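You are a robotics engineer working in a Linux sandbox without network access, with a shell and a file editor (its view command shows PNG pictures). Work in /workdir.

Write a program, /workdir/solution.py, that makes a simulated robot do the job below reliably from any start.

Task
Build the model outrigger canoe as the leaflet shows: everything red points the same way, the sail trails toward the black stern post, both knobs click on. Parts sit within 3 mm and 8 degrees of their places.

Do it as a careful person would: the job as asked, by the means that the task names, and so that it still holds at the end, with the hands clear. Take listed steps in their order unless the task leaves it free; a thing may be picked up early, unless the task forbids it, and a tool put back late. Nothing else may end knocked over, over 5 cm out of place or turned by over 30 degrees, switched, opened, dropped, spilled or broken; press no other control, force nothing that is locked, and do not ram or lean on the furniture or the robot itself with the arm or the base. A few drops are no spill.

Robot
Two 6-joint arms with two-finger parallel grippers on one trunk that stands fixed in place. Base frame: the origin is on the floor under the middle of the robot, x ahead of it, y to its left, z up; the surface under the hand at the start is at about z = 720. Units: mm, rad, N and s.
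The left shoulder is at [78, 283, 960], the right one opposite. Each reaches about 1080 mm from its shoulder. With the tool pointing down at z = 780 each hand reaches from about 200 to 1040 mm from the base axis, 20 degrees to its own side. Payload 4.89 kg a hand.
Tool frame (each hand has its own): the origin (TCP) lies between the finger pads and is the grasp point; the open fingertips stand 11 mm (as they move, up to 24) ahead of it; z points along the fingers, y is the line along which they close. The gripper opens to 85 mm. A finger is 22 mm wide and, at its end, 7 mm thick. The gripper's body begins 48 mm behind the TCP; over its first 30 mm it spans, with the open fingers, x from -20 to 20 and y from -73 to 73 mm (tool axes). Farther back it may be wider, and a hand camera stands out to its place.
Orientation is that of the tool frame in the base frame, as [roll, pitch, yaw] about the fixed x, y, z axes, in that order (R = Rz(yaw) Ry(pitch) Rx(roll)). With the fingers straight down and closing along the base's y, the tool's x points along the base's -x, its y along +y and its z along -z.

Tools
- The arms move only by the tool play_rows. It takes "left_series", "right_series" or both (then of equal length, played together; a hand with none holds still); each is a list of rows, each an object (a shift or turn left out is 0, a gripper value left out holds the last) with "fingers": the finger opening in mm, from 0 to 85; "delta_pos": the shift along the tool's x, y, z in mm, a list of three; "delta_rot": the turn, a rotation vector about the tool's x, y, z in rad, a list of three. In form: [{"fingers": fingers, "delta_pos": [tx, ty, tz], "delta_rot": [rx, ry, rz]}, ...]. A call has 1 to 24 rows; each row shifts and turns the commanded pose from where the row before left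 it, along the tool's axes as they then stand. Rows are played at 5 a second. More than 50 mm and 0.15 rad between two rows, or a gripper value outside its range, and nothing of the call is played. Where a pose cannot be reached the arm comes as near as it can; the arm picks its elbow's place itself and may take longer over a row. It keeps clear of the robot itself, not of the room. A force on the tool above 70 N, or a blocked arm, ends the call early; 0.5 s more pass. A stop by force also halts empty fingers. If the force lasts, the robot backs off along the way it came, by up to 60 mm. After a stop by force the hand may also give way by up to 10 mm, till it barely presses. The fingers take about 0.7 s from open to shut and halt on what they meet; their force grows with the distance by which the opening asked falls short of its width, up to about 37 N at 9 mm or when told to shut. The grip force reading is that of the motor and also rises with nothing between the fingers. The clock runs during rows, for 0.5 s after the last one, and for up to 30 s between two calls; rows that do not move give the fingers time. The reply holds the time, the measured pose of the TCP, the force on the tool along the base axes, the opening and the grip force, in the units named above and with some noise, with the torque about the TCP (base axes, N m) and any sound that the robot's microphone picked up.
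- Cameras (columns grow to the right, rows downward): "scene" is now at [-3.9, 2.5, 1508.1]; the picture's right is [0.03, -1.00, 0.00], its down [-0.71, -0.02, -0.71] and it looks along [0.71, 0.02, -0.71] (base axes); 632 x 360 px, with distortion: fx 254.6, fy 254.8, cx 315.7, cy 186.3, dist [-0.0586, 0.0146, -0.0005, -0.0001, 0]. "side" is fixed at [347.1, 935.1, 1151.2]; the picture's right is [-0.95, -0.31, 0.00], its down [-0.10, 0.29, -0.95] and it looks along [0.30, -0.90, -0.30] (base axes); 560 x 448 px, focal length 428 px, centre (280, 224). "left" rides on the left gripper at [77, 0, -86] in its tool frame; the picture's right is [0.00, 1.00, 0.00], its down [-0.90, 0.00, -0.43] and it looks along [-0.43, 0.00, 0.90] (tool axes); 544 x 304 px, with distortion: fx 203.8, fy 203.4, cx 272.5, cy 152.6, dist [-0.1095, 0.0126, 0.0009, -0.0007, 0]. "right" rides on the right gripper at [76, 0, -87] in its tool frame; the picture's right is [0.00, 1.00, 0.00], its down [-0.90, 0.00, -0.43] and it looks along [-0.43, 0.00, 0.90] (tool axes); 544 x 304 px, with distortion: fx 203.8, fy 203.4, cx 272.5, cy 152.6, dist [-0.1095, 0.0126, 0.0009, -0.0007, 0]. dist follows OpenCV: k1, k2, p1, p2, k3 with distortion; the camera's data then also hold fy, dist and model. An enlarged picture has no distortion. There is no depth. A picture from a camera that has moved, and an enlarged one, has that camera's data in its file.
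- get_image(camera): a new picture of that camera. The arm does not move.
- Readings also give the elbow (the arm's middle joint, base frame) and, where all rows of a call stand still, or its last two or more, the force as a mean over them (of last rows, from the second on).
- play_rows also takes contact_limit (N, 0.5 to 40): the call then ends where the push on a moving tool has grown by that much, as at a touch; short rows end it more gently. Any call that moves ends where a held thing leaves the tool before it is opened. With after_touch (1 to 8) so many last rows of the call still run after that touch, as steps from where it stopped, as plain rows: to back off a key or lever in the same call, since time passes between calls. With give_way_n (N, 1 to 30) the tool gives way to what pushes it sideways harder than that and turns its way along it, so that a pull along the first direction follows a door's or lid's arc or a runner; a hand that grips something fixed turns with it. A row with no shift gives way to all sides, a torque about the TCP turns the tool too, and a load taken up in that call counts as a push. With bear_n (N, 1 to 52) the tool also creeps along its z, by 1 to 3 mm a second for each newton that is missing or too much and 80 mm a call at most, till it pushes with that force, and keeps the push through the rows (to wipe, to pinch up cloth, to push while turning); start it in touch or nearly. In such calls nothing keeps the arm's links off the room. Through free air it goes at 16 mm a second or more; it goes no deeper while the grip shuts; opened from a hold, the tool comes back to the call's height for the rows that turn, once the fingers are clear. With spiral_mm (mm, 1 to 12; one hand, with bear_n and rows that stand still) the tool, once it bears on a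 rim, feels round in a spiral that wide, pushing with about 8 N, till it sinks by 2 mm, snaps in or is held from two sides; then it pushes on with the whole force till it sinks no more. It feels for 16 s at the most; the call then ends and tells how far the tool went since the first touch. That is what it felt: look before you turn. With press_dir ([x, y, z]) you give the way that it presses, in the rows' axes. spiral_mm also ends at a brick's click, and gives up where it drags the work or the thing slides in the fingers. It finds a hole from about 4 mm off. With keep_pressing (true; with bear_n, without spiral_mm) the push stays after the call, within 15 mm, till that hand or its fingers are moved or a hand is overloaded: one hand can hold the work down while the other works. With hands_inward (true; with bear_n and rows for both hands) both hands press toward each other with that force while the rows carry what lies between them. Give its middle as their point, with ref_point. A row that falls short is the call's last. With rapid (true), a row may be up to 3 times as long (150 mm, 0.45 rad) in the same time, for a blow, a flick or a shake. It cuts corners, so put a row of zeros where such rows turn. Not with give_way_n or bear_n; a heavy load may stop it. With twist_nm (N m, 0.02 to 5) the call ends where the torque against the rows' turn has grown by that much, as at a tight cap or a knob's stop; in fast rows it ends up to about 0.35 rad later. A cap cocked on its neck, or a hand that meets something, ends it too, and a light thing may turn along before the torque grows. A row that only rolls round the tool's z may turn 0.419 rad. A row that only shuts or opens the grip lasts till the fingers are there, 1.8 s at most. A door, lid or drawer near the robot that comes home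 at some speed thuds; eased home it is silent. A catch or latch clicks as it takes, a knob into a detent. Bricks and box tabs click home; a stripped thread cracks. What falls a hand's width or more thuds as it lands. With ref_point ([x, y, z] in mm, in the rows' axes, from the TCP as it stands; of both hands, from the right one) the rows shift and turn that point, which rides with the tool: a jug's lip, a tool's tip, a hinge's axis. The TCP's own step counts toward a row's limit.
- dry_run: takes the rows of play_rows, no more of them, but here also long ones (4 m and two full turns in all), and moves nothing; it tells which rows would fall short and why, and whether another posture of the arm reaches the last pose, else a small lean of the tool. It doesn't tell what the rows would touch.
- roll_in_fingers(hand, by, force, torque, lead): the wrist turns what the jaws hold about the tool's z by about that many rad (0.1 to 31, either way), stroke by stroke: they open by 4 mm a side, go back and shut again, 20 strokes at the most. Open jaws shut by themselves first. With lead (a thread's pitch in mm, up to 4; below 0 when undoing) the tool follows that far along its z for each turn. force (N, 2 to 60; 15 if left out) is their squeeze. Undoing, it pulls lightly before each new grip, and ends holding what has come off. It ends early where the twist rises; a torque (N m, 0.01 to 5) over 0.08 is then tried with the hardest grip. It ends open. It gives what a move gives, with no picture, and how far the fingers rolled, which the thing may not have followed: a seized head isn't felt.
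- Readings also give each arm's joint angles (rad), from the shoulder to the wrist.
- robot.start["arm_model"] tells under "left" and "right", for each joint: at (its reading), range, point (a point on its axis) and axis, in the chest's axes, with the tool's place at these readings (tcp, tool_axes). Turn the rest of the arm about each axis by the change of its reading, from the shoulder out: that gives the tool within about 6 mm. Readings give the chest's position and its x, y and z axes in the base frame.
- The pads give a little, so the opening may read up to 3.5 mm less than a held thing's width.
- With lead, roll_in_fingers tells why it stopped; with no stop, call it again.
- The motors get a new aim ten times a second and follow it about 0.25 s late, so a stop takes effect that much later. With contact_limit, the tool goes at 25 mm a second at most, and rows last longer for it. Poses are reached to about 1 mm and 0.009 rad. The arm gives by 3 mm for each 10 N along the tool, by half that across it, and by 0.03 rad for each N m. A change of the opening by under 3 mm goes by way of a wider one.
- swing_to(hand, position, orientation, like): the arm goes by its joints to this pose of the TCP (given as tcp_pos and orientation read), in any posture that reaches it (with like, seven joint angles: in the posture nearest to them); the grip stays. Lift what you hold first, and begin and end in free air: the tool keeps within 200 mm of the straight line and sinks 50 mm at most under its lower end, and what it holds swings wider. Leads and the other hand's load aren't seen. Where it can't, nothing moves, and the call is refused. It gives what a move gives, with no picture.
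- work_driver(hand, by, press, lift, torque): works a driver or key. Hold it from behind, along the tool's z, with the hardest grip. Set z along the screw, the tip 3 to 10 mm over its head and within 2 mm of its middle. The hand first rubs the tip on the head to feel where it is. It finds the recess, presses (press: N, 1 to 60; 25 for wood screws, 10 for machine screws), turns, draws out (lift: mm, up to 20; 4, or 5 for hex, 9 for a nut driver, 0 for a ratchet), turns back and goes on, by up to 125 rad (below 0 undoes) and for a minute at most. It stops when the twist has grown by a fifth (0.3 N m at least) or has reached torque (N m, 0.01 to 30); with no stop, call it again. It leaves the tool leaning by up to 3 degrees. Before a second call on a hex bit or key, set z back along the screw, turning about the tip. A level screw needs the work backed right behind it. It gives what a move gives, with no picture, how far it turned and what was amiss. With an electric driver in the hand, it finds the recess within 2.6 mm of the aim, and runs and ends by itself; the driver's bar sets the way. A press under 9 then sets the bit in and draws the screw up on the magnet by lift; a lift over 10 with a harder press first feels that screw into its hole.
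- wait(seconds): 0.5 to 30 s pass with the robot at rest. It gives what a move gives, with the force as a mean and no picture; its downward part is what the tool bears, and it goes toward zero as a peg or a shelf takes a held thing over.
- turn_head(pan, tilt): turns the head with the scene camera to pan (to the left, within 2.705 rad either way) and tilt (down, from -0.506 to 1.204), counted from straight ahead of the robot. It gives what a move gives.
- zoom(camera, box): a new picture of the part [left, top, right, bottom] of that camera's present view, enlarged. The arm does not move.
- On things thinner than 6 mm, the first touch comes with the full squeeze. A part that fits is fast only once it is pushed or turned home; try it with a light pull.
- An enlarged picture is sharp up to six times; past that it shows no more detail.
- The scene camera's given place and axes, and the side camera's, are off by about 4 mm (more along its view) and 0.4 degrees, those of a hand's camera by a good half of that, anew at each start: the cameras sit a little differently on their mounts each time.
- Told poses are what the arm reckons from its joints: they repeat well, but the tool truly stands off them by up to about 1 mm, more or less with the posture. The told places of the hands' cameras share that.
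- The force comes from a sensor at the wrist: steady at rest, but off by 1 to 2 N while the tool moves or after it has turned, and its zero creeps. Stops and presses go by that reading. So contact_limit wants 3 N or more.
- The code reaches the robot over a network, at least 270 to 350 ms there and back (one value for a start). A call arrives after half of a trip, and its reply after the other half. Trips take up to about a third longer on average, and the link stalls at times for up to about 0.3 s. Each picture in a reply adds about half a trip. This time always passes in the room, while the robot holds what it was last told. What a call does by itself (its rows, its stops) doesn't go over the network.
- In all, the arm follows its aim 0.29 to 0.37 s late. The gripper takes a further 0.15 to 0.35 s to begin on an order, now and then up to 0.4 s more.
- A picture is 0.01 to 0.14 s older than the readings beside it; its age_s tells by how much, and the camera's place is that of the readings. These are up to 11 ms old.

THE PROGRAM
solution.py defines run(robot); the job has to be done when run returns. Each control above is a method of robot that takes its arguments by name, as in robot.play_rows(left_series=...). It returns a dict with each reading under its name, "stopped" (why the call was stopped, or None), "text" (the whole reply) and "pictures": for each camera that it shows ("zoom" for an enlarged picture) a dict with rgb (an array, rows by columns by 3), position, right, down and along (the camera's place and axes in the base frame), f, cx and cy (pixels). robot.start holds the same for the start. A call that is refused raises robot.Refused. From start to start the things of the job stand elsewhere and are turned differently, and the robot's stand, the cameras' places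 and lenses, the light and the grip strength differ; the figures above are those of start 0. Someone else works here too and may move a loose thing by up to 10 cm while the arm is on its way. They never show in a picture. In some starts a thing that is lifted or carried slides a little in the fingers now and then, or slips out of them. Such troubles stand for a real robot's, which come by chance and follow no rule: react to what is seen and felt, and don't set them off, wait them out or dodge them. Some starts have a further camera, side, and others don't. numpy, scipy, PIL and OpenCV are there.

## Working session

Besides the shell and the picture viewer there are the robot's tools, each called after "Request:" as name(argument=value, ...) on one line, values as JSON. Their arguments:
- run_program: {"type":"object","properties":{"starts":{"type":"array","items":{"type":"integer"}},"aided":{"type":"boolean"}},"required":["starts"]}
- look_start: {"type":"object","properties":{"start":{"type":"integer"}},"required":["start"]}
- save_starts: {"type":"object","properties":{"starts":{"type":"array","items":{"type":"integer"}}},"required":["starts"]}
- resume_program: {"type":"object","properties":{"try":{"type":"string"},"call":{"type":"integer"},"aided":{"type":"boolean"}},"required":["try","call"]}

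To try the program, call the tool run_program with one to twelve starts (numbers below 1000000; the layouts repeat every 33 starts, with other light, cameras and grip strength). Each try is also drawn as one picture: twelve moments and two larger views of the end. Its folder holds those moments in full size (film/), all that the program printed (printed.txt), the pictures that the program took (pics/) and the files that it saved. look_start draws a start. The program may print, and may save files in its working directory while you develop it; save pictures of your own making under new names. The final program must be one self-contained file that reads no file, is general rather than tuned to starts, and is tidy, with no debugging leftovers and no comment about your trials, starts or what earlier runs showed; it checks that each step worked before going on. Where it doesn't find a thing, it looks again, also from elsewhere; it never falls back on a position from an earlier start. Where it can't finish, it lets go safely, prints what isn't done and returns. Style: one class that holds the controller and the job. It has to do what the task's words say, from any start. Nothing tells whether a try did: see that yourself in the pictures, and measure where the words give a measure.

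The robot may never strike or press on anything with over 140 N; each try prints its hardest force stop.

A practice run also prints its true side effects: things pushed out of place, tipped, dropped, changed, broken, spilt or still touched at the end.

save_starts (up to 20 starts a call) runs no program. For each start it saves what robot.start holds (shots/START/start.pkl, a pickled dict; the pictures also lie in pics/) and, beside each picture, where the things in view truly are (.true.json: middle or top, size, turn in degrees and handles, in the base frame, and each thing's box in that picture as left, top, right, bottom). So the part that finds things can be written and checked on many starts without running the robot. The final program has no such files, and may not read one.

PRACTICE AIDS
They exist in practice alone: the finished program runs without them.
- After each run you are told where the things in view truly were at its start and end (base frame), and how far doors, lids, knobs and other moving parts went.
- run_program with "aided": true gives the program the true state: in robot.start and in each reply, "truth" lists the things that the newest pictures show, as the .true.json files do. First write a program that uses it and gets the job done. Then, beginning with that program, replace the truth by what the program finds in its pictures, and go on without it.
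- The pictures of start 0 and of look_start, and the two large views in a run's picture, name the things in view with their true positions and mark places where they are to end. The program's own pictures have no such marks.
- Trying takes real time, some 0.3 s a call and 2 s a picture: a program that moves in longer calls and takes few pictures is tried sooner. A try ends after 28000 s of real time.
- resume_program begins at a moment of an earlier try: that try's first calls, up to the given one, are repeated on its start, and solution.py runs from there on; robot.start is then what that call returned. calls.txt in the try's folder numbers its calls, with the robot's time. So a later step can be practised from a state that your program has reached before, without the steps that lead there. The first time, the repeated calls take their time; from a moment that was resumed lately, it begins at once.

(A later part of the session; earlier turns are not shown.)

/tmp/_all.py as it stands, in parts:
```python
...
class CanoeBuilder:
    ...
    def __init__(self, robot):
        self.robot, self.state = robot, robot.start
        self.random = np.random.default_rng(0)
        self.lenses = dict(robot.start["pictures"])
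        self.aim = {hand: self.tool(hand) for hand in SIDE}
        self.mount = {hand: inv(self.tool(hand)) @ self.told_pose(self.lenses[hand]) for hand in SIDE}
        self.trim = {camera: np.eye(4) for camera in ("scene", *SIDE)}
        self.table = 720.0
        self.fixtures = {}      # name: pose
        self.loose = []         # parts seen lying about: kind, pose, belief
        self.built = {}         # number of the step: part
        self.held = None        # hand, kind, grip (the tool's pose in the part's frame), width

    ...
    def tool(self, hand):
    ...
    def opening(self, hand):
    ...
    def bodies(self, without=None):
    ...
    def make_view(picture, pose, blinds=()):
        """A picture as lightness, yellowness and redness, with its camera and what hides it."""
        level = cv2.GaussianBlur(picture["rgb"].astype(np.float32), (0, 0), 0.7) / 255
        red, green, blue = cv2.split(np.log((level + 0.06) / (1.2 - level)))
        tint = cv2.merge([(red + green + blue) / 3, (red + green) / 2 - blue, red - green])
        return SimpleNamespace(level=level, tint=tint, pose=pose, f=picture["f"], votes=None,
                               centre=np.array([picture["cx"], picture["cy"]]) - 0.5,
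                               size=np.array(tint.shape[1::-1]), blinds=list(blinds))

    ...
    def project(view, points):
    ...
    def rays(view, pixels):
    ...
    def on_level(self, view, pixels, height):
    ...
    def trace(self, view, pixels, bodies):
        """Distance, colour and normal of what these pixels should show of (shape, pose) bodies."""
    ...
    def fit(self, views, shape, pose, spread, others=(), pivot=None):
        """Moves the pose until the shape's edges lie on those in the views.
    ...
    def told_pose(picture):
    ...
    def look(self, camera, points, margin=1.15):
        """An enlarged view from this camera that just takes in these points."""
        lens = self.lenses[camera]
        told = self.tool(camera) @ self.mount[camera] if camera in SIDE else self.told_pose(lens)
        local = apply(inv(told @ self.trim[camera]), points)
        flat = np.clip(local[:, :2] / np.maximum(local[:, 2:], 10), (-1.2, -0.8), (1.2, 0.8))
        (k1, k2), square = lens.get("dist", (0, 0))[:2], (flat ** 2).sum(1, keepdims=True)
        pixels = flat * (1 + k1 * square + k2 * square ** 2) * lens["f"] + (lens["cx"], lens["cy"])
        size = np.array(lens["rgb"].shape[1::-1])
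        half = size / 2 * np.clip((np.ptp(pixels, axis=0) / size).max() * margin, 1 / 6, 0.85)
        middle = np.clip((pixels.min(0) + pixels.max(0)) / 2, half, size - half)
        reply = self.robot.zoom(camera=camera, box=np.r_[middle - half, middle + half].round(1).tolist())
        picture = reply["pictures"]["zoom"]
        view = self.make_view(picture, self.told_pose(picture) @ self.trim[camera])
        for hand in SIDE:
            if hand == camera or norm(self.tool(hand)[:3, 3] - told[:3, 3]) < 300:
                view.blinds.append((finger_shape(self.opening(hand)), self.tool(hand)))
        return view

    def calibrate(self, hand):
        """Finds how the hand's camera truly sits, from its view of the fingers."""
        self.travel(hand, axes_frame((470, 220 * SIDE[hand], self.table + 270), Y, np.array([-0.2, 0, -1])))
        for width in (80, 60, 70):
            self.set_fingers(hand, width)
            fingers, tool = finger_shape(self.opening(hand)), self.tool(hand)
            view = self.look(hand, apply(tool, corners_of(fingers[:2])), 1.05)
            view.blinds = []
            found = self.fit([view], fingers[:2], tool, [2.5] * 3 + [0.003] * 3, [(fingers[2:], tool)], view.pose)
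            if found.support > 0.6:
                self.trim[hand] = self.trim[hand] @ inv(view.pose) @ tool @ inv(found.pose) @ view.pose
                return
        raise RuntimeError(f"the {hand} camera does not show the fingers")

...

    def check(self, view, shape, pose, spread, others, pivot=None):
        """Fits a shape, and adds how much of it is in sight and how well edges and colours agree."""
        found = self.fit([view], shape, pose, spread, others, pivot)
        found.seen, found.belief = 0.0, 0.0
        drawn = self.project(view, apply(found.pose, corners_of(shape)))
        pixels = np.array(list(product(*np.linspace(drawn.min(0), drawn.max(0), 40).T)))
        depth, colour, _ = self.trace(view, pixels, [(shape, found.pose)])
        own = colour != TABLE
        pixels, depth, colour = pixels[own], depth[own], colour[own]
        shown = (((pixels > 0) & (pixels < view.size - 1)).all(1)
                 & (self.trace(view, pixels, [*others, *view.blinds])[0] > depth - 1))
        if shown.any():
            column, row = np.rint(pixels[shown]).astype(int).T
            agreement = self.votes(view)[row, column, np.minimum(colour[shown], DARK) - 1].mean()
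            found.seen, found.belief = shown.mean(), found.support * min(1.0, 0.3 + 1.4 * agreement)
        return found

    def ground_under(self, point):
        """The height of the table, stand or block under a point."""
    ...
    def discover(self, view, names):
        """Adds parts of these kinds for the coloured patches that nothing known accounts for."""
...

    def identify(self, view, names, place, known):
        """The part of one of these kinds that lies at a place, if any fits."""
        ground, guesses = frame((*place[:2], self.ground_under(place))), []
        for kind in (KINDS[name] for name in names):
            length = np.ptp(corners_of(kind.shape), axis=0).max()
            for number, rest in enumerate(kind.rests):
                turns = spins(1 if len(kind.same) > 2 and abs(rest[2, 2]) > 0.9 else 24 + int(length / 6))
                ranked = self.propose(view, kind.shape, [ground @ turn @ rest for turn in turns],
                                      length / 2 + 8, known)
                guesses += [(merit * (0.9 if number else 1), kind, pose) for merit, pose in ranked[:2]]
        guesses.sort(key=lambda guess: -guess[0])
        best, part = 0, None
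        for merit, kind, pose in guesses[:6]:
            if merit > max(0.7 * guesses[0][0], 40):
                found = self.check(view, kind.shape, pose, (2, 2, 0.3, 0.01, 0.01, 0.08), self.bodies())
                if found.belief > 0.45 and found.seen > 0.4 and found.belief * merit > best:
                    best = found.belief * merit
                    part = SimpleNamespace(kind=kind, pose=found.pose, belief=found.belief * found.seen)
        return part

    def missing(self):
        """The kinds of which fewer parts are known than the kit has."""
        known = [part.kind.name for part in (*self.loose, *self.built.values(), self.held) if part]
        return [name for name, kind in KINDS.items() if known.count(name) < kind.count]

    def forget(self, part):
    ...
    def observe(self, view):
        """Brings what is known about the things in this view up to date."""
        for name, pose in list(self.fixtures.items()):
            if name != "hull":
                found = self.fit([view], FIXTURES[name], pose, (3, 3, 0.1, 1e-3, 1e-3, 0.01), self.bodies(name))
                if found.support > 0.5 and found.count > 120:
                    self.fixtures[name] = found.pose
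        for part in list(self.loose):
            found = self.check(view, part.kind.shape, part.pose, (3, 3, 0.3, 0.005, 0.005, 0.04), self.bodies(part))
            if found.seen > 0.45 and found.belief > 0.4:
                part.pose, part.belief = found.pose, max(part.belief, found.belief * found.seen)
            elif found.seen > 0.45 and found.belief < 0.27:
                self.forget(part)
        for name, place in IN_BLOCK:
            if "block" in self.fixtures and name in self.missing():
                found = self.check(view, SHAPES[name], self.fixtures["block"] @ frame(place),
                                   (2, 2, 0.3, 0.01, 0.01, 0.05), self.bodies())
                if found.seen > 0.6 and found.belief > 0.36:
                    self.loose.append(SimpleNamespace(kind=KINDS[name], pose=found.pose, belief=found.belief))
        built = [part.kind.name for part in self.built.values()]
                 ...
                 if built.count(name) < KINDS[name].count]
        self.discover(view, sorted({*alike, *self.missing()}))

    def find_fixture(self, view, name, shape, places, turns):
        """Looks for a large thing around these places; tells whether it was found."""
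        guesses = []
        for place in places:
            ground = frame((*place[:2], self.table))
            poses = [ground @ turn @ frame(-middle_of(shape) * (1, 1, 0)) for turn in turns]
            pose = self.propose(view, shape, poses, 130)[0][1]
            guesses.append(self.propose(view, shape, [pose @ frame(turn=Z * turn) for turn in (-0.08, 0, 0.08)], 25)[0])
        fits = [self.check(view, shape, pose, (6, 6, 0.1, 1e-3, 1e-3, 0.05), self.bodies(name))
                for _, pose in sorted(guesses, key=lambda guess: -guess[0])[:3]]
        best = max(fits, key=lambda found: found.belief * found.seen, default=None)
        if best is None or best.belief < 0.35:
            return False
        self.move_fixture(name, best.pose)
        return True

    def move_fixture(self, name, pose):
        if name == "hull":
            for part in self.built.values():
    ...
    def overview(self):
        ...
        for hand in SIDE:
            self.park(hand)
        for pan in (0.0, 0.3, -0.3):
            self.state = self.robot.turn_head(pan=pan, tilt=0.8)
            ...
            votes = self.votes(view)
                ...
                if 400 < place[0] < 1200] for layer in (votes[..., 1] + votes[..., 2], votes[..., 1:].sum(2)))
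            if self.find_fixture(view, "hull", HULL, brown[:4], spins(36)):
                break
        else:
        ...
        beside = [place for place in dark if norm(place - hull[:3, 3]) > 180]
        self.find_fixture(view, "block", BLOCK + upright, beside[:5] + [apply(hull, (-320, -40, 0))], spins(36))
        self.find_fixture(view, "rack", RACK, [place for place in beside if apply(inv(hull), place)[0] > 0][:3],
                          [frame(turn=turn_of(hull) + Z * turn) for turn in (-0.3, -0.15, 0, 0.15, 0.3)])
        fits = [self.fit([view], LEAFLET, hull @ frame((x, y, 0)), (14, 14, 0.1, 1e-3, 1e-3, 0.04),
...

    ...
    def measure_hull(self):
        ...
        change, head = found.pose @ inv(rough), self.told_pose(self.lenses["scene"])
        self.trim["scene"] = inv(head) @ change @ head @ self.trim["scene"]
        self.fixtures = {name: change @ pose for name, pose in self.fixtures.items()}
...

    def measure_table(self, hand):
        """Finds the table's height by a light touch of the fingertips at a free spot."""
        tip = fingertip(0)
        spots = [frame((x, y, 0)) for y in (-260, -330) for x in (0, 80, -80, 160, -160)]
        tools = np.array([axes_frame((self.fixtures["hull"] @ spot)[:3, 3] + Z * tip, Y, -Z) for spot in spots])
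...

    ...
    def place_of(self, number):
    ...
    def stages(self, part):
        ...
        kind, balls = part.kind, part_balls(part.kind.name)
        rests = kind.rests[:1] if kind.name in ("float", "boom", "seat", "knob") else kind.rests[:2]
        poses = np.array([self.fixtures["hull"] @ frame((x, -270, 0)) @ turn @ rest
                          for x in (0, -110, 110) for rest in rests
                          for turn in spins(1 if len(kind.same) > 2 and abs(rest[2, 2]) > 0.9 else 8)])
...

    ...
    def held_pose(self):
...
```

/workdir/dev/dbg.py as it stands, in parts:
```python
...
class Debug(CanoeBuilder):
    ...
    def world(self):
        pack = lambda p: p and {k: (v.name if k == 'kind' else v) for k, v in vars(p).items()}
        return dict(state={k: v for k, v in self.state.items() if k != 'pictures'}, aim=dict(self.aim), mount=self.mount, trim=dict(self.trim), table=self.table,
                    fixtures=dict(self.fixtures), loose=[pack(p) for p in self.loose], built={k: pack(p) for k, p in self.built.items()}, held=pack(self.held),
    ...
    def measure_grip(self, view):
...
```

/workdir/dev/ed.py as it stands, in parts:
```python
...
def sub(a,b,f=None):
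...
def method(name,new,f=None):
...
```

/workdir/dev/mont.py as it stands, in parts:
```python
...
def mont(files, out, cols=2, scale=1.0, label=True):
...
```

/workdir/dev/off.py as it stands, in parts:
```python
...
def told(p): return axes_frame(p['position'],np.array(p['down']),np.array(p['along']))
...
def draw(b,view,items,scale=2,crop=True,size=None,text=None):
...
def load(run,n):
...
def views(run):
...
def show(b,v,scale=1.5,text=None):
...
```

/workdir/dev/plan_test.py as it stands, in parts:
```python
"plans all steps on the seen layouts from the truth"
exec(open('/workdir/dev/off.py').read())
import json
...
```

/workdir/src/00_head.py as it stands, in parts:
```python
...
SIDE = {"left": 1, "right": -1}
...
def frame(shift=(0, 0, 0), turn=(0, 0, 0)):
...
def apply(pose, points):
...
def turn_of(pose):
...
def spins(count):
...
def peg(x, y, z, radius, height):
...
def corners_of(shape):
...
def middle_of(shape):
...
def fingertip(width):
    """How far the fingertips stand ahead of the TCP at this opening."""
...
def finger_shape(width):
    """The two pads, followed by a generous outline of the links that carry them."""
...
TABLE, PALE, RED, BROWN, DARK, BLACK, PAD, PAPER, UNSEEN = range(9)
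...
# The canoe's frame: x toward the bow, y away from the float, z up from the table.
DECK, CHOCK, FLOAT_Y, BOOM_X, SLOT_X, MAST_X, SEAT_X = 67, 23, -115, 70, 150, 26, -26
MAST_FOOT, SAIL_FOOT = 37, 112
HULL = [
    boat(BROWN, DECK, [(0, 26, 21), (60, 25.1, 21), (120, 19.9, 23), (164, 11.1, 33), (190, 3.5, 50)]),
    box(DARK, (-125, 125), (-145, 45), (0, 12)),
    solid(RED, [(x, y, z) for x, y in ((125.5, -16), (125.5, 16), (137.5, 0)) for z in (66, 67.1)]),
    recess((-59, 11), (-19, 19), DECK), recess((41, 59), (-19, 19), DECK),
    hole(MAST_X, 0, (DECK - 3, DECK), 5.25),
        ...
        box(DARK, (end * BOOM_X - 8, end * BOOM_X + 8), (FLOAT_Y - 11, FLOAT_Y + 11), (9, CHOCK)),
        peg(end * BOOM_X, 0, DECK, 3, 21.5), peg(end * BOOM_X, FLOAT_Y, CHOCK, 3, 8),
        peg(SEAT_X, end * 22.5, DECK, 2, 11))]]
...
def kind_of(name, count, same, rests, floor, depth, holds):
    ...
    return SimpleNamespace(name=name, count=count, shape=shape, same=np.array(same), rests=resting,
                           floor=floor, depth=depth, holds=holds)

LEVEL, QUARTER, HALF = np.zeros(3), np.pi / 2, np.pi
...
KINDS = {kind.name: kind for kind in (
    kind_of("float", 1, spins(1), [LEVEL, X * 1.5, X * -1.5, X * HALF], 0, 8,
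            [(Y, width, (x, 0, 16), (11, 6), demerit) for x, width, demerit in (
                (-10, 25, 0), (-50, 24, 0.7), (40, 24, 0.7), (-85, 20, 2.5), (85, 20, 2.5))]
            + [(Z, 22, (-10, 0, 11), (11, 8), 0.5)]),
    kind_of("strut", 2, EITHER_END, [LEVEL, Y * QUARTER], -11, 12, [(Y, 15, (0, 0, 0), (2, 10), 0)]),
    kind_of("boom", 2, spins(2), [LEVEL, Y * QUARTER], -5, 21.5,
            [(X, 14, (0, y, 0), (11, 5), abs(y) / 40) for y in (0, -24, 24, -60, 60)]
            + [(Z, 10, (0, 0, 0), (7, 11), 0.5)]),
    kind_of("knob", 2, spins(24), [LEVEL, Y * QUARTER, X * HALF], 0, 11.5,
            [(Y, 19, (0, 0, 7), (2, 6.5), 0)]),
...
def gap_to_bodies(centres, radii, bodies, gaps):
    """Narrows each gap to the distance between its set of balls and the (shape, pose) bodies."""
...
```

View /workdir/runs/009_start6/film.png

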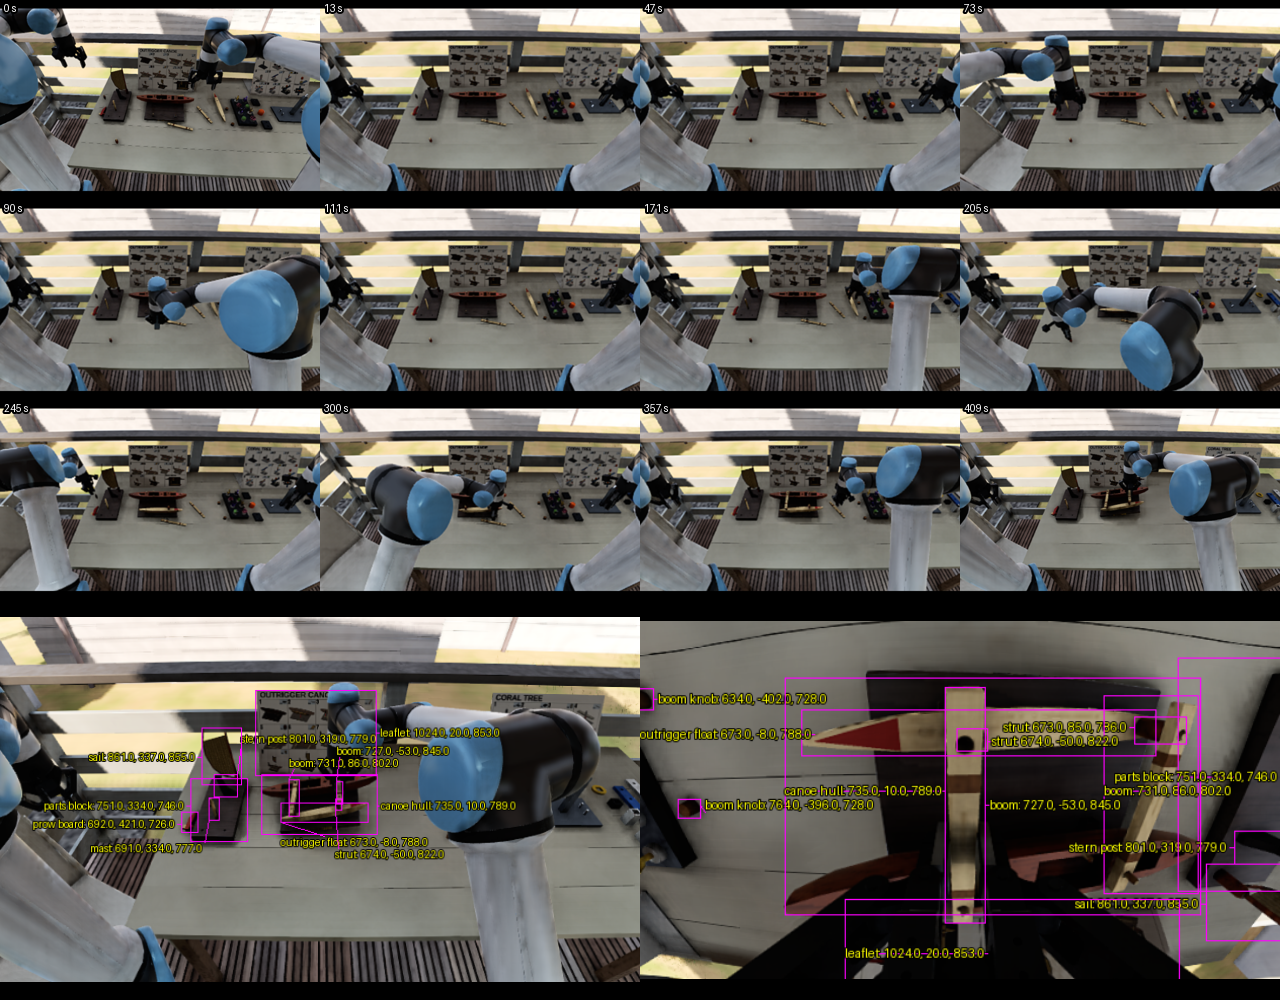

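```bash
cd /workdir && cat > dev/see.py <<'EOF'
"python3 dev/see.py RUN scale cols n n n ... : views with the world as known after them"
exec(open('/workdir/dev/off.py').read())
run=sys.argv[1]; L=views(run); ims=[]
for n in map(int,sys.argv[4:]):
    b,v,d=load(run,n); b2=load(run,L[min(L.index(n)+1,len(L)-1)])[0]
    ims.append(show(b2,v,float(sys.argv[2]),f"{n} {d['stack'][-1]}"))
if ims: mont(ims,'/tmp/m.png',int(sys.argv[3]))
else: print([(n,load(run,n)[2]['stack'][-1]) for n in L])
EOF
python3 dev/see.py 009_start10; python3 dev/see.py 009_start10 0.85 3 5 8 9 10 11 59; python3 -c "import threadpoolctl"
```

```text
[(5, 'overview'), (6, 'survey'), (7, 'survey'), (8, 'survey'), (9, 'survey'), (10, 'survey'), (11, 'survey'), (14, 'calibrate'), (17, 'calibrate'), (25, 'measure_hull'), (28, 'inspect'), (30, 'inspect'), (33, 'inspect'), (35, 'inspect'), (37, 'inspect'), (40, 'inspect'), (43, 'inspect'), (46, 'inspect'), (50, 'overview'), (51, 'survey'), (52, 'survey'), (53, 'survey'), (54, 'survey'), (55, 'survey'), (56, 'survey'), (59, 'approach'), (66, 'line_up')]Traceback (most recent call last):
  File "<string>", line 1, in <module>
    import threadpoolctl
ModuleNotFoundError: No module named 'threadpoolctl'
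```

View /tmp/m.png

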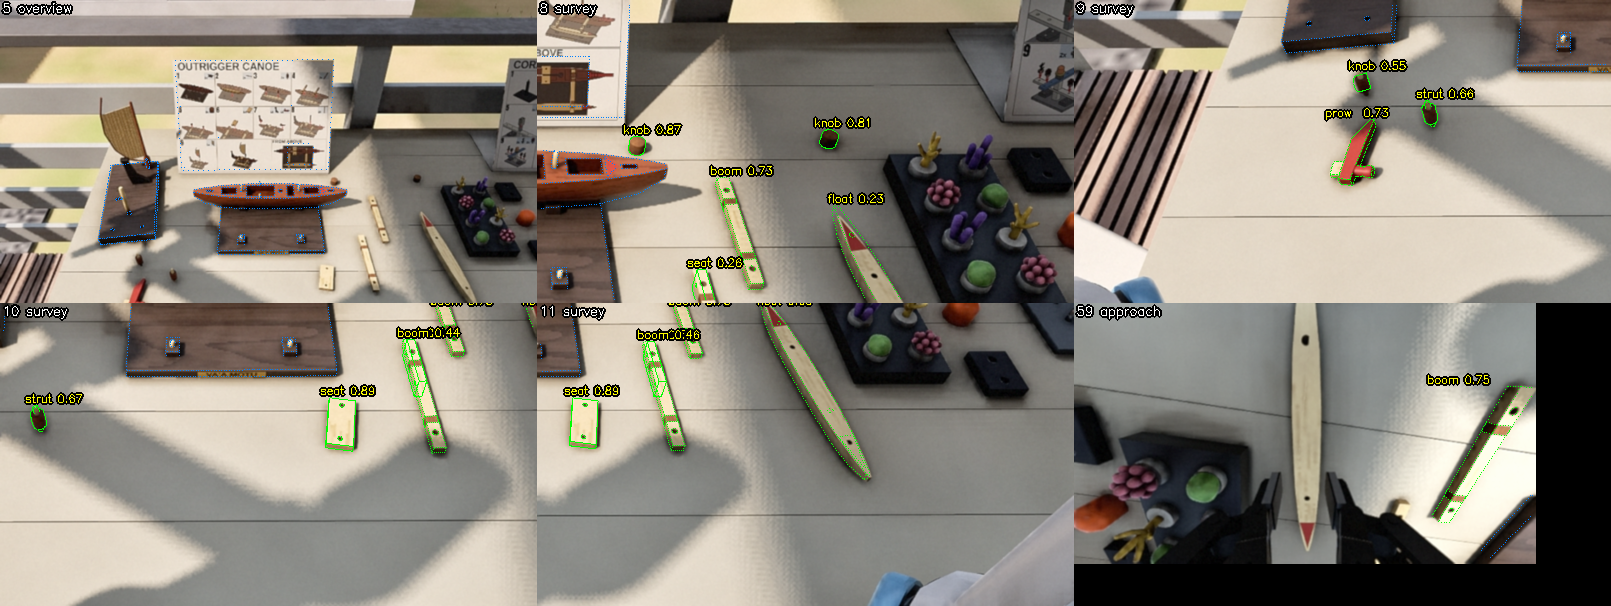

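```bash
cd /workdir && cat > /tmp/a.py <<'EOF'
exec(open('/workdir/dev/off.py').read())
ims=[]
for n in (43,60,78,96,104,115):
    b,v,d=load('009_start6',n)
    if b.held: b.loose.append(SimpleNamespace(kind=b.held.kind,pose=b.held_pose(),belief=0))
    ims.append(show(b,v,1.45,str(n)))
mont(ims,'/tmp/m.png',2)
import cProfile,pstats
pr=cProfile.Profile()
for n in (8,9,11,28,30):
    b,v,d=load('009_start10',n); t=time.time(); c=time.process_time(); pr.enable(); b.observe(v); pr.disable(); print(n,time.time()-t,time.process_time()-c)
pstats.Stats(pr).sort_stats('cumtime').print_stats(12)
EOF
python3 /tmp/a.py | cut -c1-130
```

```text
8 34.483102321624756 36.333216013
9 29.85831618309021 31.329824525999996
11 13.51464319229126 14.760177784999996
28 16.281707763671875 17.160265479999993
30 24.875183582305908 26.140529149000002
         4328527 function calls (4328511 primitive calls) in 119.013 seconds

   Ordered by: cumulative time
   List reduced from 303 to 12 due to restriction <12>

   ncalls  tottime  percall  cumtime  percall filename:lineno(function)
        5    0.002    0.000  119.012   23.802 /tmp/_all.py:958(observe)
        5    0.013    0.003  117.105   23.421 /tmp/_all.py:911(discover)
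       29    0.096    0.003  115.864    3.995 /tmp/_all.py:930(identify)
      493    5.929    0.012  111.066    0.225 /tmp/_all.py:840(propose)
    18763   92.083    0.005   92.083    0.005 {matchTemplate}
      163    0.045    0.000    5.793    0.036 /tmp/_all.py:865(check)
    18763    0.886    0.000    4.845    0.000 /tmp/_all.py:830(paint)
      173    0.115    0.001    4.619    0.027 /tmp/_all.py:734(fit)
   258771    4.330    0.000    4.330    0.000 {method 'reduce' of 'numpy.ufunc' objects}
      636    1.253    0.002    3.747    0.006 /tmp/_all.py:631(trace)
      300    0.129    0.000    2.649    0.009 /tmp/_all.py:679(edge_evidence)
    18817    0.262    0.000    2.164    0.000 /tmp/_all.py:627(on_level)
```

View /tmp/m.png

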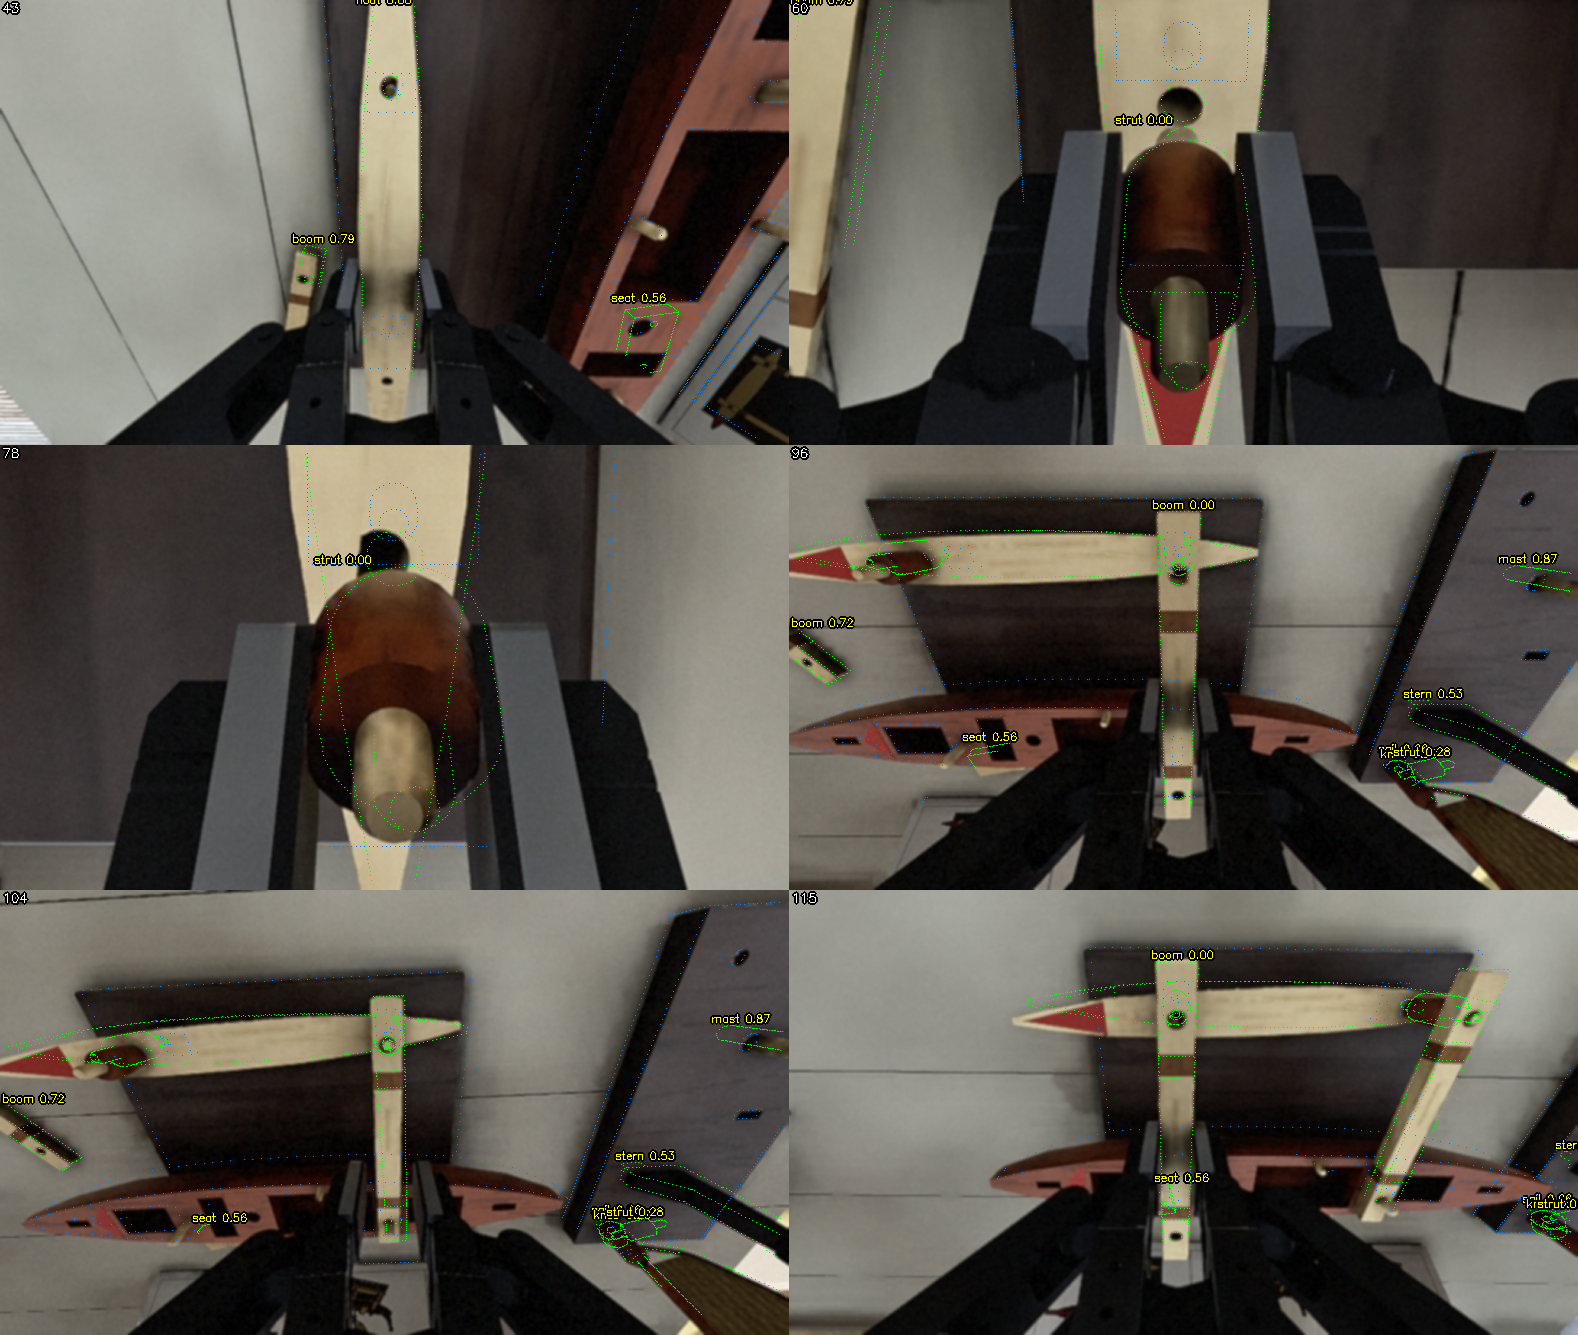

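```bash
cd /workdir && cat > /tmp/a.py <<'EOF'
exec(open('/workdir/dev/off.py').read())
ims=[]
R='009_start6'
for n in views(R):
    b,v,d=load(R,n); h=d['camera']
    if h=='scene': continue
    T=b.tool(h); M=inv(T)@b.told_pose(d['pic'])
    fs=finger_shape(b.opening(h)); bl=v.blinds; v.blinds=[]
    f=b.fit([v],fs[:2],T,(1,1,.05,1e-4,1e-4,1e-4),[(fs[2:],T)]+([(b.held.kind.shape,b.held_pose())] if b.held else []),T); v.blinds=bl
    out=f"{n} {d['stack'][-1][:8]} {h[0]} w{b.opening(h):.0f} M{M[:3,3]}{np.degrees(turn_of(inv(b.mount[h])@M)).round(1)} f{v.f:.0f} fing{(inv(T)@f.pose)[:2,3]} {f.support:.2f}"
    if n>40:
        H=b.fixtures['hull']; oth=b.bodies('hull')+([(b.held.kind.shape,b.held_pose())] if b.held else [])
        g=b.fit([v],HULL,H,(2,2,1,1e-4,1e-4,.01),oth,H)
        if g.count>100: out+=f" hull{(inv(H)@g.pose)[:3,3]} {np.degrees(turn_of(inv(H)@g.pose))[2]:.2f} {g.support:.2f}"
    print(out)
print({h:(b.trim[h][:3,3],np.degrees(turn_of(b.trim[h]))) for h in SIDE})
EOF
python3 /tmp/a.py | cut -c1-170
```

```text
14 calibrat l w80 M[ 74.54   0.34 -86.35][-0. -0.  0.] f445 fing[-1.03  1.62] 0.50
17 calibrat r w80 M[ 76.43   0.68 -87.14][-0.  0.  0.] f453 fing[0.18 1.88] 0.55
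25 measure_ r w0 M[ 76.23  -0.34 -87.21][0.  0.1 0. ] f189 fing[-0.    1.21] 0.05
27 inspect r w0 M[ 75.96  -0.24 -87.32][0.1 0.  0. ] f241 fing[1.64 0.43] 0.09
30 inspect l w80 M[ 75.65  -1.17 -86.33][ 0.2 -0.1 -0. ] f241 fing[ 1.45 -1.68] 0.64
32 inspect l w80 M[ 76.08  -0.9  -86.84][ 0.1 -0.1 -0. ] f247 fing[ 1.58 -1.45] 0.57
36 approach r w35 M[ 76.32   0.28 -87.24][-0.1  0.1  0.1] f189 fing[-0.16 -0.19] 0.83
43 line_up r w25 M[ 76.35  -0.32 -87.09][0.1 0.  0. ] f190 fing[ 0.44 -1.89] 0.46 hull[ 0.21 -0.54  1.6 ] -0.16 0.68
50 verify r w33 M[ 76.17  -0.3  -87.24][ 0.1 -0.   0.1] f188 fing[-0.4  -1.04] 0.30 hull[ 0.13 -0.32  1.51] -0.09 0.70
53 approach r w25 M[ 76.13   0.21 -87.45][ 0.1  0.  -0. ] f600 fing[-0.35 -0.47] 0.69
60 line_up r w15 M[ 76.07  -0.4  -87.35][0.1 0.  0. ] f741 fing[ 1.47 -0.29] 0.31
67 verify r w23 M[ 76.29  -0.6  -87.33][0.1 0.  0. ] f1212 fing[ 0.18 -1.22] 0.30 hull[-0.03 -0.46  0.01] 0.06 0.85
71 approach l w25 M[ 74.78  -0.48 -86.64][ 0.  -0.2 -0. ] f590 fing[ 0.24 -1.15] 0.84
78 line_up l w15 M[ 74.93  -0.8  -86.71][ 0.1 -0.2 -0. ] f970 fing[ 2.59 -0.77] 0.30 hull[1.18 2.31 1.29] 0.12 0.76
87 verify l w23 M[ 75.23  -0.73 -86.14][ 0.  -0.1  0. ] f1213 fing[ 0.95 -1.35] 0.44 hull[-0.27  2.31  0.5 ] 0.10 0.81
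89 approach l w23 M[ 74.73  -0.75 -86.56][-0.  -0.1  0. ] f261 fing[-0.09 -1.29] 0.74 hull[ 2.33 -1.42 -0.39] 0.33 0.35
96 line_up l w14 M[ 74.63   0.3  -86.35][ 0.  0. -0.] f191 fing[3.8  1.11] 0.43 hull[0.3  0.63 0.92] 0.22 0.63
104 verify l w22 M[ 74.74   0.47 -86.62][ 0.  0. -0.] f189 fing[0.98 0.26] 0.27 hull[4.74 0.24 1.34] 0.14 0.60
108 approach r w23 M[ 75.73   0.78 -87.25][-0.1 -0.1  0. ] f270 fing[-0.82 -0.08] 0.84
115 line_up r w14 M[ 76.16   0.52 -86.98][-0.  0.  0.] f191 fing[3.76 0.85] 0.49 hull[4.68 1.07 1.03] -0.07 0.58
{'left': (array([-1.44, -1.52,  0.93]), array([ 0.05, -0.09,  0.01])), 'right': (array([-1.7 ,  0.81, -1.38]), array([-0.03, -0.21, -0.21]))}
```

```bash
cd /workdir && cat > /tmp/e.py <<'EOF'
exec(open('/workdir/dev/ed.py').read())
sub('''= 67, 23, -115, 70, 150, 26, -26''','''= 68, 24, -115, 70, 150, 26, -26''')
sub('''for z in (66, 67.1)]),''','''for z in (DECK - 1, DECK + 0.1)]),''')
sub('''peg(end * BOOM_X, 0, DECK, 3, 21.5)''','''peg(end * BOOM_X, 0, DECK, 3, 21)''')
sub('''[LEVEL, Y * QUARTER], -5, 21.5,''','''[LEVEL, Y * QUARTER], -5, 21,''')
sub('''0, 11.5,''','''0, 11,''')
sub('''        self.trim = {camera: np.eye(4) for camera in ("scene", *SIDE)}
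''','''        self.trim = np.eye(4)   # how the head's camera stands off its told place
''')
sub('''        told = self.tool(camera) @ self.mount[camera] if camera in SIDE else self.told_pose(lens)
        local = apply(inv(told @ self.trim[camera]), points)
''','''        pose = self.tool(camera) @ self.mount[camera] if camera in SIDE else self.told_pose(lens) @ self.trim
        local = apply(inv(pose), points)
''')
sub('''        picture = reply["pictures"]["zoom"]
        view = self.make_view(picture, self.told_pose(picture) @ self.trim[camera])
''','''        view = self.make_view(reply["pictures"]["zoom"], pose)
''')
sub("norm(self.tool(hand)[:3, 3] - told[:3, 3]) < 300","norm(self.tool(hand)[:3, 3] - pose[:3, 3]) < 300")
sub('''self.trim[hand] = self.trim[hand] @ inv(view.pose) @ tool @ inv(found.pose) @ view.pose''','''self.mount[hand] = inv(found.pose) @ view.pose''')
sub('''self.trim["scene"] = inv(head) @ change @ head @ self.trim["scene"]''','''self.trim = inv(head) @ change @ head @ self.trim''')
sub("mount=self.mount, trim=dict(self.trim)","mount=dict(self.mount), trim=self.trim",'/workdir/dev/dbg.py')
sub('''        tip = fingertip(0)
''','''        tip = fingertip(0) - 0.7
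''')
method('paint','''
    def cover(self, view, shape, pose):
        """Pixels spread over a shape as this view shows it, their depths and colours, and its area."""
        drawn = self.project(view, apply(pose, corners_of(shape)))
        pixels = np.stack(np.meshgrid(*np.linspace(drawn.min(0), drawn.max(0), 40).T), 2).reshape(-1, 2)
        depth, colour, _ = self.trace(view, pixels, [(shape, pose)])
        own = colour != TABLE
        area = np.prod(np.ptp(drawn, axis=0) / 39 / view.f) * (depth[own] ** 2).sum()
        return pixels[own], depth[own], colour[own], area
''')
method('propose','''
    def propose(self, view, shape, pose, turns, place, known=False):
        """Turns and slides a shape over a place, to where the colours suit it; (merit, pose), best first."""
        votes = self.votes(view)
        if view.known is not known:
            view.known = known
            view.merits = 1.2 * votes + 0.6 * votes[..., :3].sum(2, keepdims=True) + 0.3 * votes[..., 3:] - 0.8
            view.merits[known] = view.merits[[0, -1]] = view.merits[:, [0, -1]] = -0.05
        pixels, depth, colour, area = self.cover(view, shape, pose)
        few = self.random.permutation(len(pixels))[:int(700 / np.sqrt(len(turns) + 8))]
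        points = view.pose[:3, 3] + self.rays(view, pixels[few]) * depth[few, None]
        pivot, layers = frame(apply(pose, middle_of(shape))), np.minimum(colour[few], DARK) - 1
        target, results = self.project(view, place), [(0.0, pose)]
        for turn in turns if len(few) else ():
            change = pivot @ frame(turn=Z * turn) @ inv(pivot)
            turned = apply(change, points)
            drawn = self.project(view, turned)
            columns, rows = (np.clip(along + (aim + 0.5 - along[:, None]), 0, size - 1).astype(int)
                             for along, aim, size in zip(drawn.T, target, view.size))
            merits = view.merits[rows, columns, layers].mean(1)
            anchor = turned[merits.argmax()]
            shift = self.on_level(view, target, anchor[2])[0] - anchor
            results.append((merits.max() * area, frame(shift) @ change @ pose))
        return sorted(results, key=lambda result: -result[0])
''')
method('check','''
    def check(self, view, shape, pose, spread, others, pivot=None):
        """Fits a shape, and adds how much of it is in sight and how well edges and colours agree."""
        found = self.fit([view], shape, pose, spread, others, pivot)
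        found.seen, found.belief = 0.0, 0.0
        pixels, depth, colour, _ = self.cover(view, shape, found.pose)
        shown = (((pixels > 0) & (pixels < view.size - 1)).all(1)
                 & (self.trace(view, pixels, [*others, *view.blinds])[0] > depth - 1))
        if found.count and shown.any():
            column, row = np.rint(pixels[shown]).astype(int).T
            votes, colour = self.votes(view)[row, column], colour[shown]
            agreement = min(1.0, 0.3 + 1.4 * votes[np.arange(len(votes)), np.minimum(colour, DARK) - 1].mean())
            if (colour == RED).sum() > 3:
                agreement *= min(1.0, 0.5 + 1.5 * votes[colour == RED, 1:3].sum(1).mean())
            agreement *= max(0.5, 1 - 4 * (votes[:, 1] * (colour == PALE)).mean())
            found.seen, found.belief = shown.mean(), found.support * agreement
        return found
''')
method('identify','''
    def identify(self, view, names, place, known):
        """The part of one of these kinds that lies at a place, if any fits."""
        ground, guesses = frame((*place[:2], self.ground_under(place))), []
        for kind in (KINDS[name] for name in names):
            count = 24 + int(np.ptp(corners_of(kind.shape), axis=0).max() / 6)
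            for number, rest in enumerate(kind.rests):
                turns = np.arange(1 if len(kind.same) > 2 and abs(rest[2, 2]) > 0.9 else count) * 2 * np.pi / count
                likely = 1 if number < kind.usual else 0.8
                for _, pose in self.propose(view, kind.shape, ground @ rest, turns, place, known)[:min(len(turns), 3)]:
                    merit, pose = self.propose(view, kind.shape, pose, np.array([-2, 0, 2]) / count, place, known)[0]
                    guesses.append((merit * likely, kind, pose))
        guesses.sort(key=lambda guess: -guess[0])
        best, part, tried = 0, None, []
        for merit, kind, pose in guesses:
            if merit > max(0.6 * guesses[0][0], 40) and tried.count(kind.name) < 3:
                tried.append(kind.name)
                found = self.check(view, kind.shape, pose, (2, 2, 0.3, 0.01, 0.01, 0.06), self.bodies())
                apart = gap_to_bodies(apply(found.pose, [[middle_of(kind.shape)]]), [3], self.bodies(), np.ones(1)) > 0
                if found.belief > 0.45 and found.seen > 0.6 and found.belief * merit > best and apart:
                    best = found.belief * merit
                    part = SimpleNamespace(kind=kind, pose=found.pose, belief=found.belief * found.seen)
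        return part
''')
sub('''f=picture["f"], votes=None,''','''f=picture["f"], votes=None, known=None,''')
sub('''                           floor=floor, depth=depth, holds=holds)''','''                           usual=1 if name in ("float", "boom", "seat", "knob") else 2,
                           floor=floor, depth=depth, holds=holds)''')
sub('''        rests = kind.rests[:1] if kind.name in ("float", "boom", "seat", "knob") else kind.rests[:2]
''','')
sub('''for x in (0, -110, 110) for rest in rests''','''for x in (0, -110, 110) for rest in kind.rests[:kind.usual]''')
sub('''        for part in list(self.loose):
            found = self.check(view, part.kind.shape, part.pose, (3, 3, 0.3, 0.005, 0.005, 0.04), self.bodies(part))
            if found.seen > 0.45 and found.belief > 0.4:
                part.pose, part.belief = found.pose, max(part.belief, found.belief * found.seen)
''','''        doubtful = []
        for part in list(self.loose):
            found = self.check(view, part.kind.shape, part.pose, (3, 3, 0.3, 0.005, 0.005, 0.04), self.bodies(part))
            if found.seen > 0.45 and found.belief > 0.4:
                part.pose, part.belief = found.pose, max(part.belief, found.belief * found.seen)
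                if found.seen > 0.8 and part.belief < 0.6:
                    doubtful.append(part)
''')
sub('''        self.discover(view, sorted({*alike, *self.missing()}))
''','''        for part in doubtful:
            if part.kind.name in alike:
                self.forget(part)
                rival = self.identify(view, alike, apply(part.pose, middle_of(part.kind.shape)), False)
                self.loose.append(rival if rival and rival.belief > part.belief + 0.05 else part)
        self.discover(view, sorted({*alike, *self.missing()}))
''')
method('find_fixture','''
    def find_fixture(self, view, name, shape, places, turns):
        """Looks for a large thing over these places; tells whether it was found."""
        guesses = []
        for place in places:
            pose = frame((*place[:2], self.table)) @ frame(-middle_of(shape) * (1, 1, 0))
            for _, pose in self.propose(view, shape, pose, turns, place)[:3]:
                for _ in range(2):
                    merit, pose = self.propose(view, shape, pose, (-0.06, 0, 0.06), place)[0]
                guesses.append((merit, pose))
        fits = [self.check(view, shape, pose, (7, 7, 0.1, 1e-3, 1e-3, 0.06), self.bodies(name))
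                for _, pose in sorted(guesses, key=lambda guess: -guess[0])[:3]]
        best = max(fits, key=lambda found: found.belief * found.seen, default=None)
        if best is None or best.belief < 0.35:
            return False
        self.move_fixture(name, best.pose)
        return True
''')
sub('''brown[:4], spins(36)):''','''brown[:4], all_round):''')
sub('''[apply(hull, (-320, -40, 0))], spins(36))''','''[apply(hull, (-320, -40, 0))], all_round)''')
sub('''        for pan in (0.0, 0.3, -0.3):''','''        all_round = np.arange(36) * np.pi / 18
        for pan in (0.0, 0.3, -0.3):''')
sub('''[place for place in beside if apply(inv(hull), place)[0] > 0][:3],
                          [frame(turn=turn_of(hull) + Z * turn) for turn in (-0.3, -0.15, 0, 0.15, 0.3)])''',
'''[place for place in beside if apply(inv(hull), place)[0] > 0][:3],
                          turn_of(hull)[2] + np.linspace(-0.3, 0.3, 5))''')
EOF
python3 /tmp/e.py
cat >> dev/off.py <<'EOF'
_load=load
def load(run,n):
    "old runs: rebuild the rigid camera mount"
    b,v,d=_load(run,n)
    if isinstance(b.trim,dict):
        for m in views(run)[7:9]:
            if m<n:
                c,w,e=_load(run,m); h=e['camera']; b.mount=dict(b.mount); b.mount[h]=inv(c.tool(h))@c.told_pose(e['pic'])@b.trim[h]
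        if d['camera'] in SIDE: v.pose=b.tool(d['camera'])@b.mount[d['camera']]
        b.trim=b.trim['scene']
        for k,p in b.built.items(): p.pose=b.place_of(k)
    return b,v,d
def dd(a,b_,R=None):
    R=(a if R is None else R)[:3,:3]
    return '%s %s°'%(np.round(R.T@(b_[:3,3]-a[:3,3]),1).tolist(),np.round(np.degrees(R.T@turn_of(b_@inv(a))),1).tolist())
EOF
cat > /tmp/a.py <<'EOF'
exec(open('/workdir/dev/off.py').read())
R='009_start6'; ims=[]
for n in (43,50,60,67,78,87,96,104,115):
    b,v,d=load(R,n); out=f'{n}'
    if b.held:
        a=b.held_pose(); f=b.measure_grip(v); out+=f' held {dd(a,b.held_pose(),b.tool(b.held.hand))} {f.support:.2f}'
    H=b.fixtures['hull']; hb=([(b.held.kind.shape,b.held_pose())] if b.held else [])
    g=b.fit([v],HULL,H,(2,2,1,1e-4,1e-4,.01),b.bodies('hull')+hb,H)
    if g.count>300: out+=f" hull {dd(H,g.pose)} {g.support:.2f}"; b.move_fixture('hull',g.pose)
    for k,p in b.built.items():
        f=b.fit([v],p.kind.shape,p.pose,(1,1,1,.05,.02,.02),b.bodies(p)+hb,p.pose)
        if f.count>40: out+=f'\n      {p.kind.name}{k} {dd(p.pose,f.pose)} {f.support:.2f}'; p.pose=f.pose
    print(out)
for n in (8,9,11,28,30):
    b,v,d=load('009_start10',n); t=time.time(); b.observe(v); print(n,round(time.time()-t,1),[(p.kind.name,round(p.belief,2)) for p in b.loose][3:])
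EOF
python3 /tmp/a.py | sed 's/np.float64//g' | cut -c1-270
```

```text
43 held [0.4, 0.0, 0.3] [0.0, 1.6, 0.1]° 0.87
50 hull [-0.1, 0.7, 0.6] [-0.0, -0.0, 0.0]° 0.71
      float0 [-1.0, -0.1, 2.1] [0.1, 1.3, 0.0]° 0.94
60 held [0.4, -0.0, -0.8] [0.1, 0.1, 0.1]° 0.48
      float0 [-0.5, 0.5, 1.0] [-0.1, -0.7, 0.0]° 0.91
67
      float0 [-2.6, 0.5, 0.4] [-0.8, -2.6, 0.1]° 0.96
      strut1 [0.3, 1.3, 0.4] [0.0, 1.0, -0.6]° 0.80
78 held [-0.9, -0.0, -0.1] [-0.2, 1.0, 0.0]° 0.51
      float0 [0.9, 1.4, 2.2] [-0.8, 2.3, 1.0]° 0.70
87
      float0 [-3.4, 0.5, 3.3] [-5.0, -3.8, 0.9]° 0.87
      strut2 [-2.6, 0.4, -1.2] [0.6, -0.5, 0.6]° 0.57
96 held [-0.2, 0.1, -0.9] [0.0, 0.5, -0.1]° 0.81
      float0 [0.0, 2.1, 6.1] [0.3, -3.7, 1.2]° 0.89
      strut1 [-0.6, -1.0, 0.0] [-2.3, -1.1, 0.1]° 0.24
104
      float0 [1.5, 3.5, 5.5] [1.5, -5.2, 1.7]° 0.86
      strut1 [0.3, 0.1, 0.3] [1.2, -0.3, 0.0]° 0.34
      strut2 [1.5, -0.4, -0.1] [-1.4, -0.4, 0.0]° 0.59
      boom3 [3.3, 0.3, 1.2] [-0.6, 0.2, -1.9]° 0.87
115 held [1.1, 0.1, -0.3] [0.0, 0.1, -0.2]° 0.82
      float0 [1.9, 3.5, 4.5] [1.5, -1.6, 2.0]° 0.77
      strut2 [-0.4, 1.3, -1.3] [1.4, 0.9, -0.2]° 0.67
      boom3 [1.8, 1.4, -1.0] [0.6, -0.4, -2.3]° 0.83
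8 7.4 [('boom', (0.73)), ('seat', (0.26)), ('knob', (0.87)), ('knob', (0.81)), ('seat', (0.44))]
9 3.9 [('boom', (0.73)), ('seat', (0.26)), ('knob', (0.87)), ('float', (0.23)), ('knob', (0.81)), ('prow board', (0.73)), ('strut', (0.67)), ('knob', (0.55))]
11 3.6 [('boom', (0.73)), ('knob', (0.87)), ('float', (0.23)), ('knob', (0.81)), ('prow board', (0.73)), ('strut', (0.67)), ('knob', (0.55)), ('seat', (0.89)), ('boom', (0.46)), ('seat', (0.52))]
28 3.1 [('boom', (0.73)), ('seat', (0.52)), ('knob', (0.87)), ('float', (0.69)), ('knob', (0.81)), ('prow board', (0.73)), ('strut', (0.67)), ('knob', (0.55)), ('seat', (0.89)), ('boom', (0.46))]
30 4.0 [('boom', (0.73)), ('seat', (0.52)), ('knob', (0.87)), ('float', (0.69)), ('knob', (0.81)), ('prow board', (0.73)), ('strut', (0.67)), ('knob', (0.55)), ('seat', (0.89)), ('boom', (0.46))]
```

```bash
cd /workdir && cat > /tmp/a.py <<'EOF'
exec(open('/workdir/dev/off.py').read())
R='009_start6'; ims=[]
for n in (60,78,67,87):
    b,v,d=load(R,n)
    it=[(p.kind.shape,p.pose) for p in b.built.values()][::-1]
    if b.held: it=[(b.held.kind.shape,b.held_pose())]+it
    fs,T=v.blinds[0]; v.blinds=[]
    v.level=v.level**.75
    ims.append(draw(b,v,it+[(fs,T)],1.45,False))
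mont(ims,'/tmp/m.png',2)
EOF
python3 /tmp/a.py
```

```text
(no output)
```

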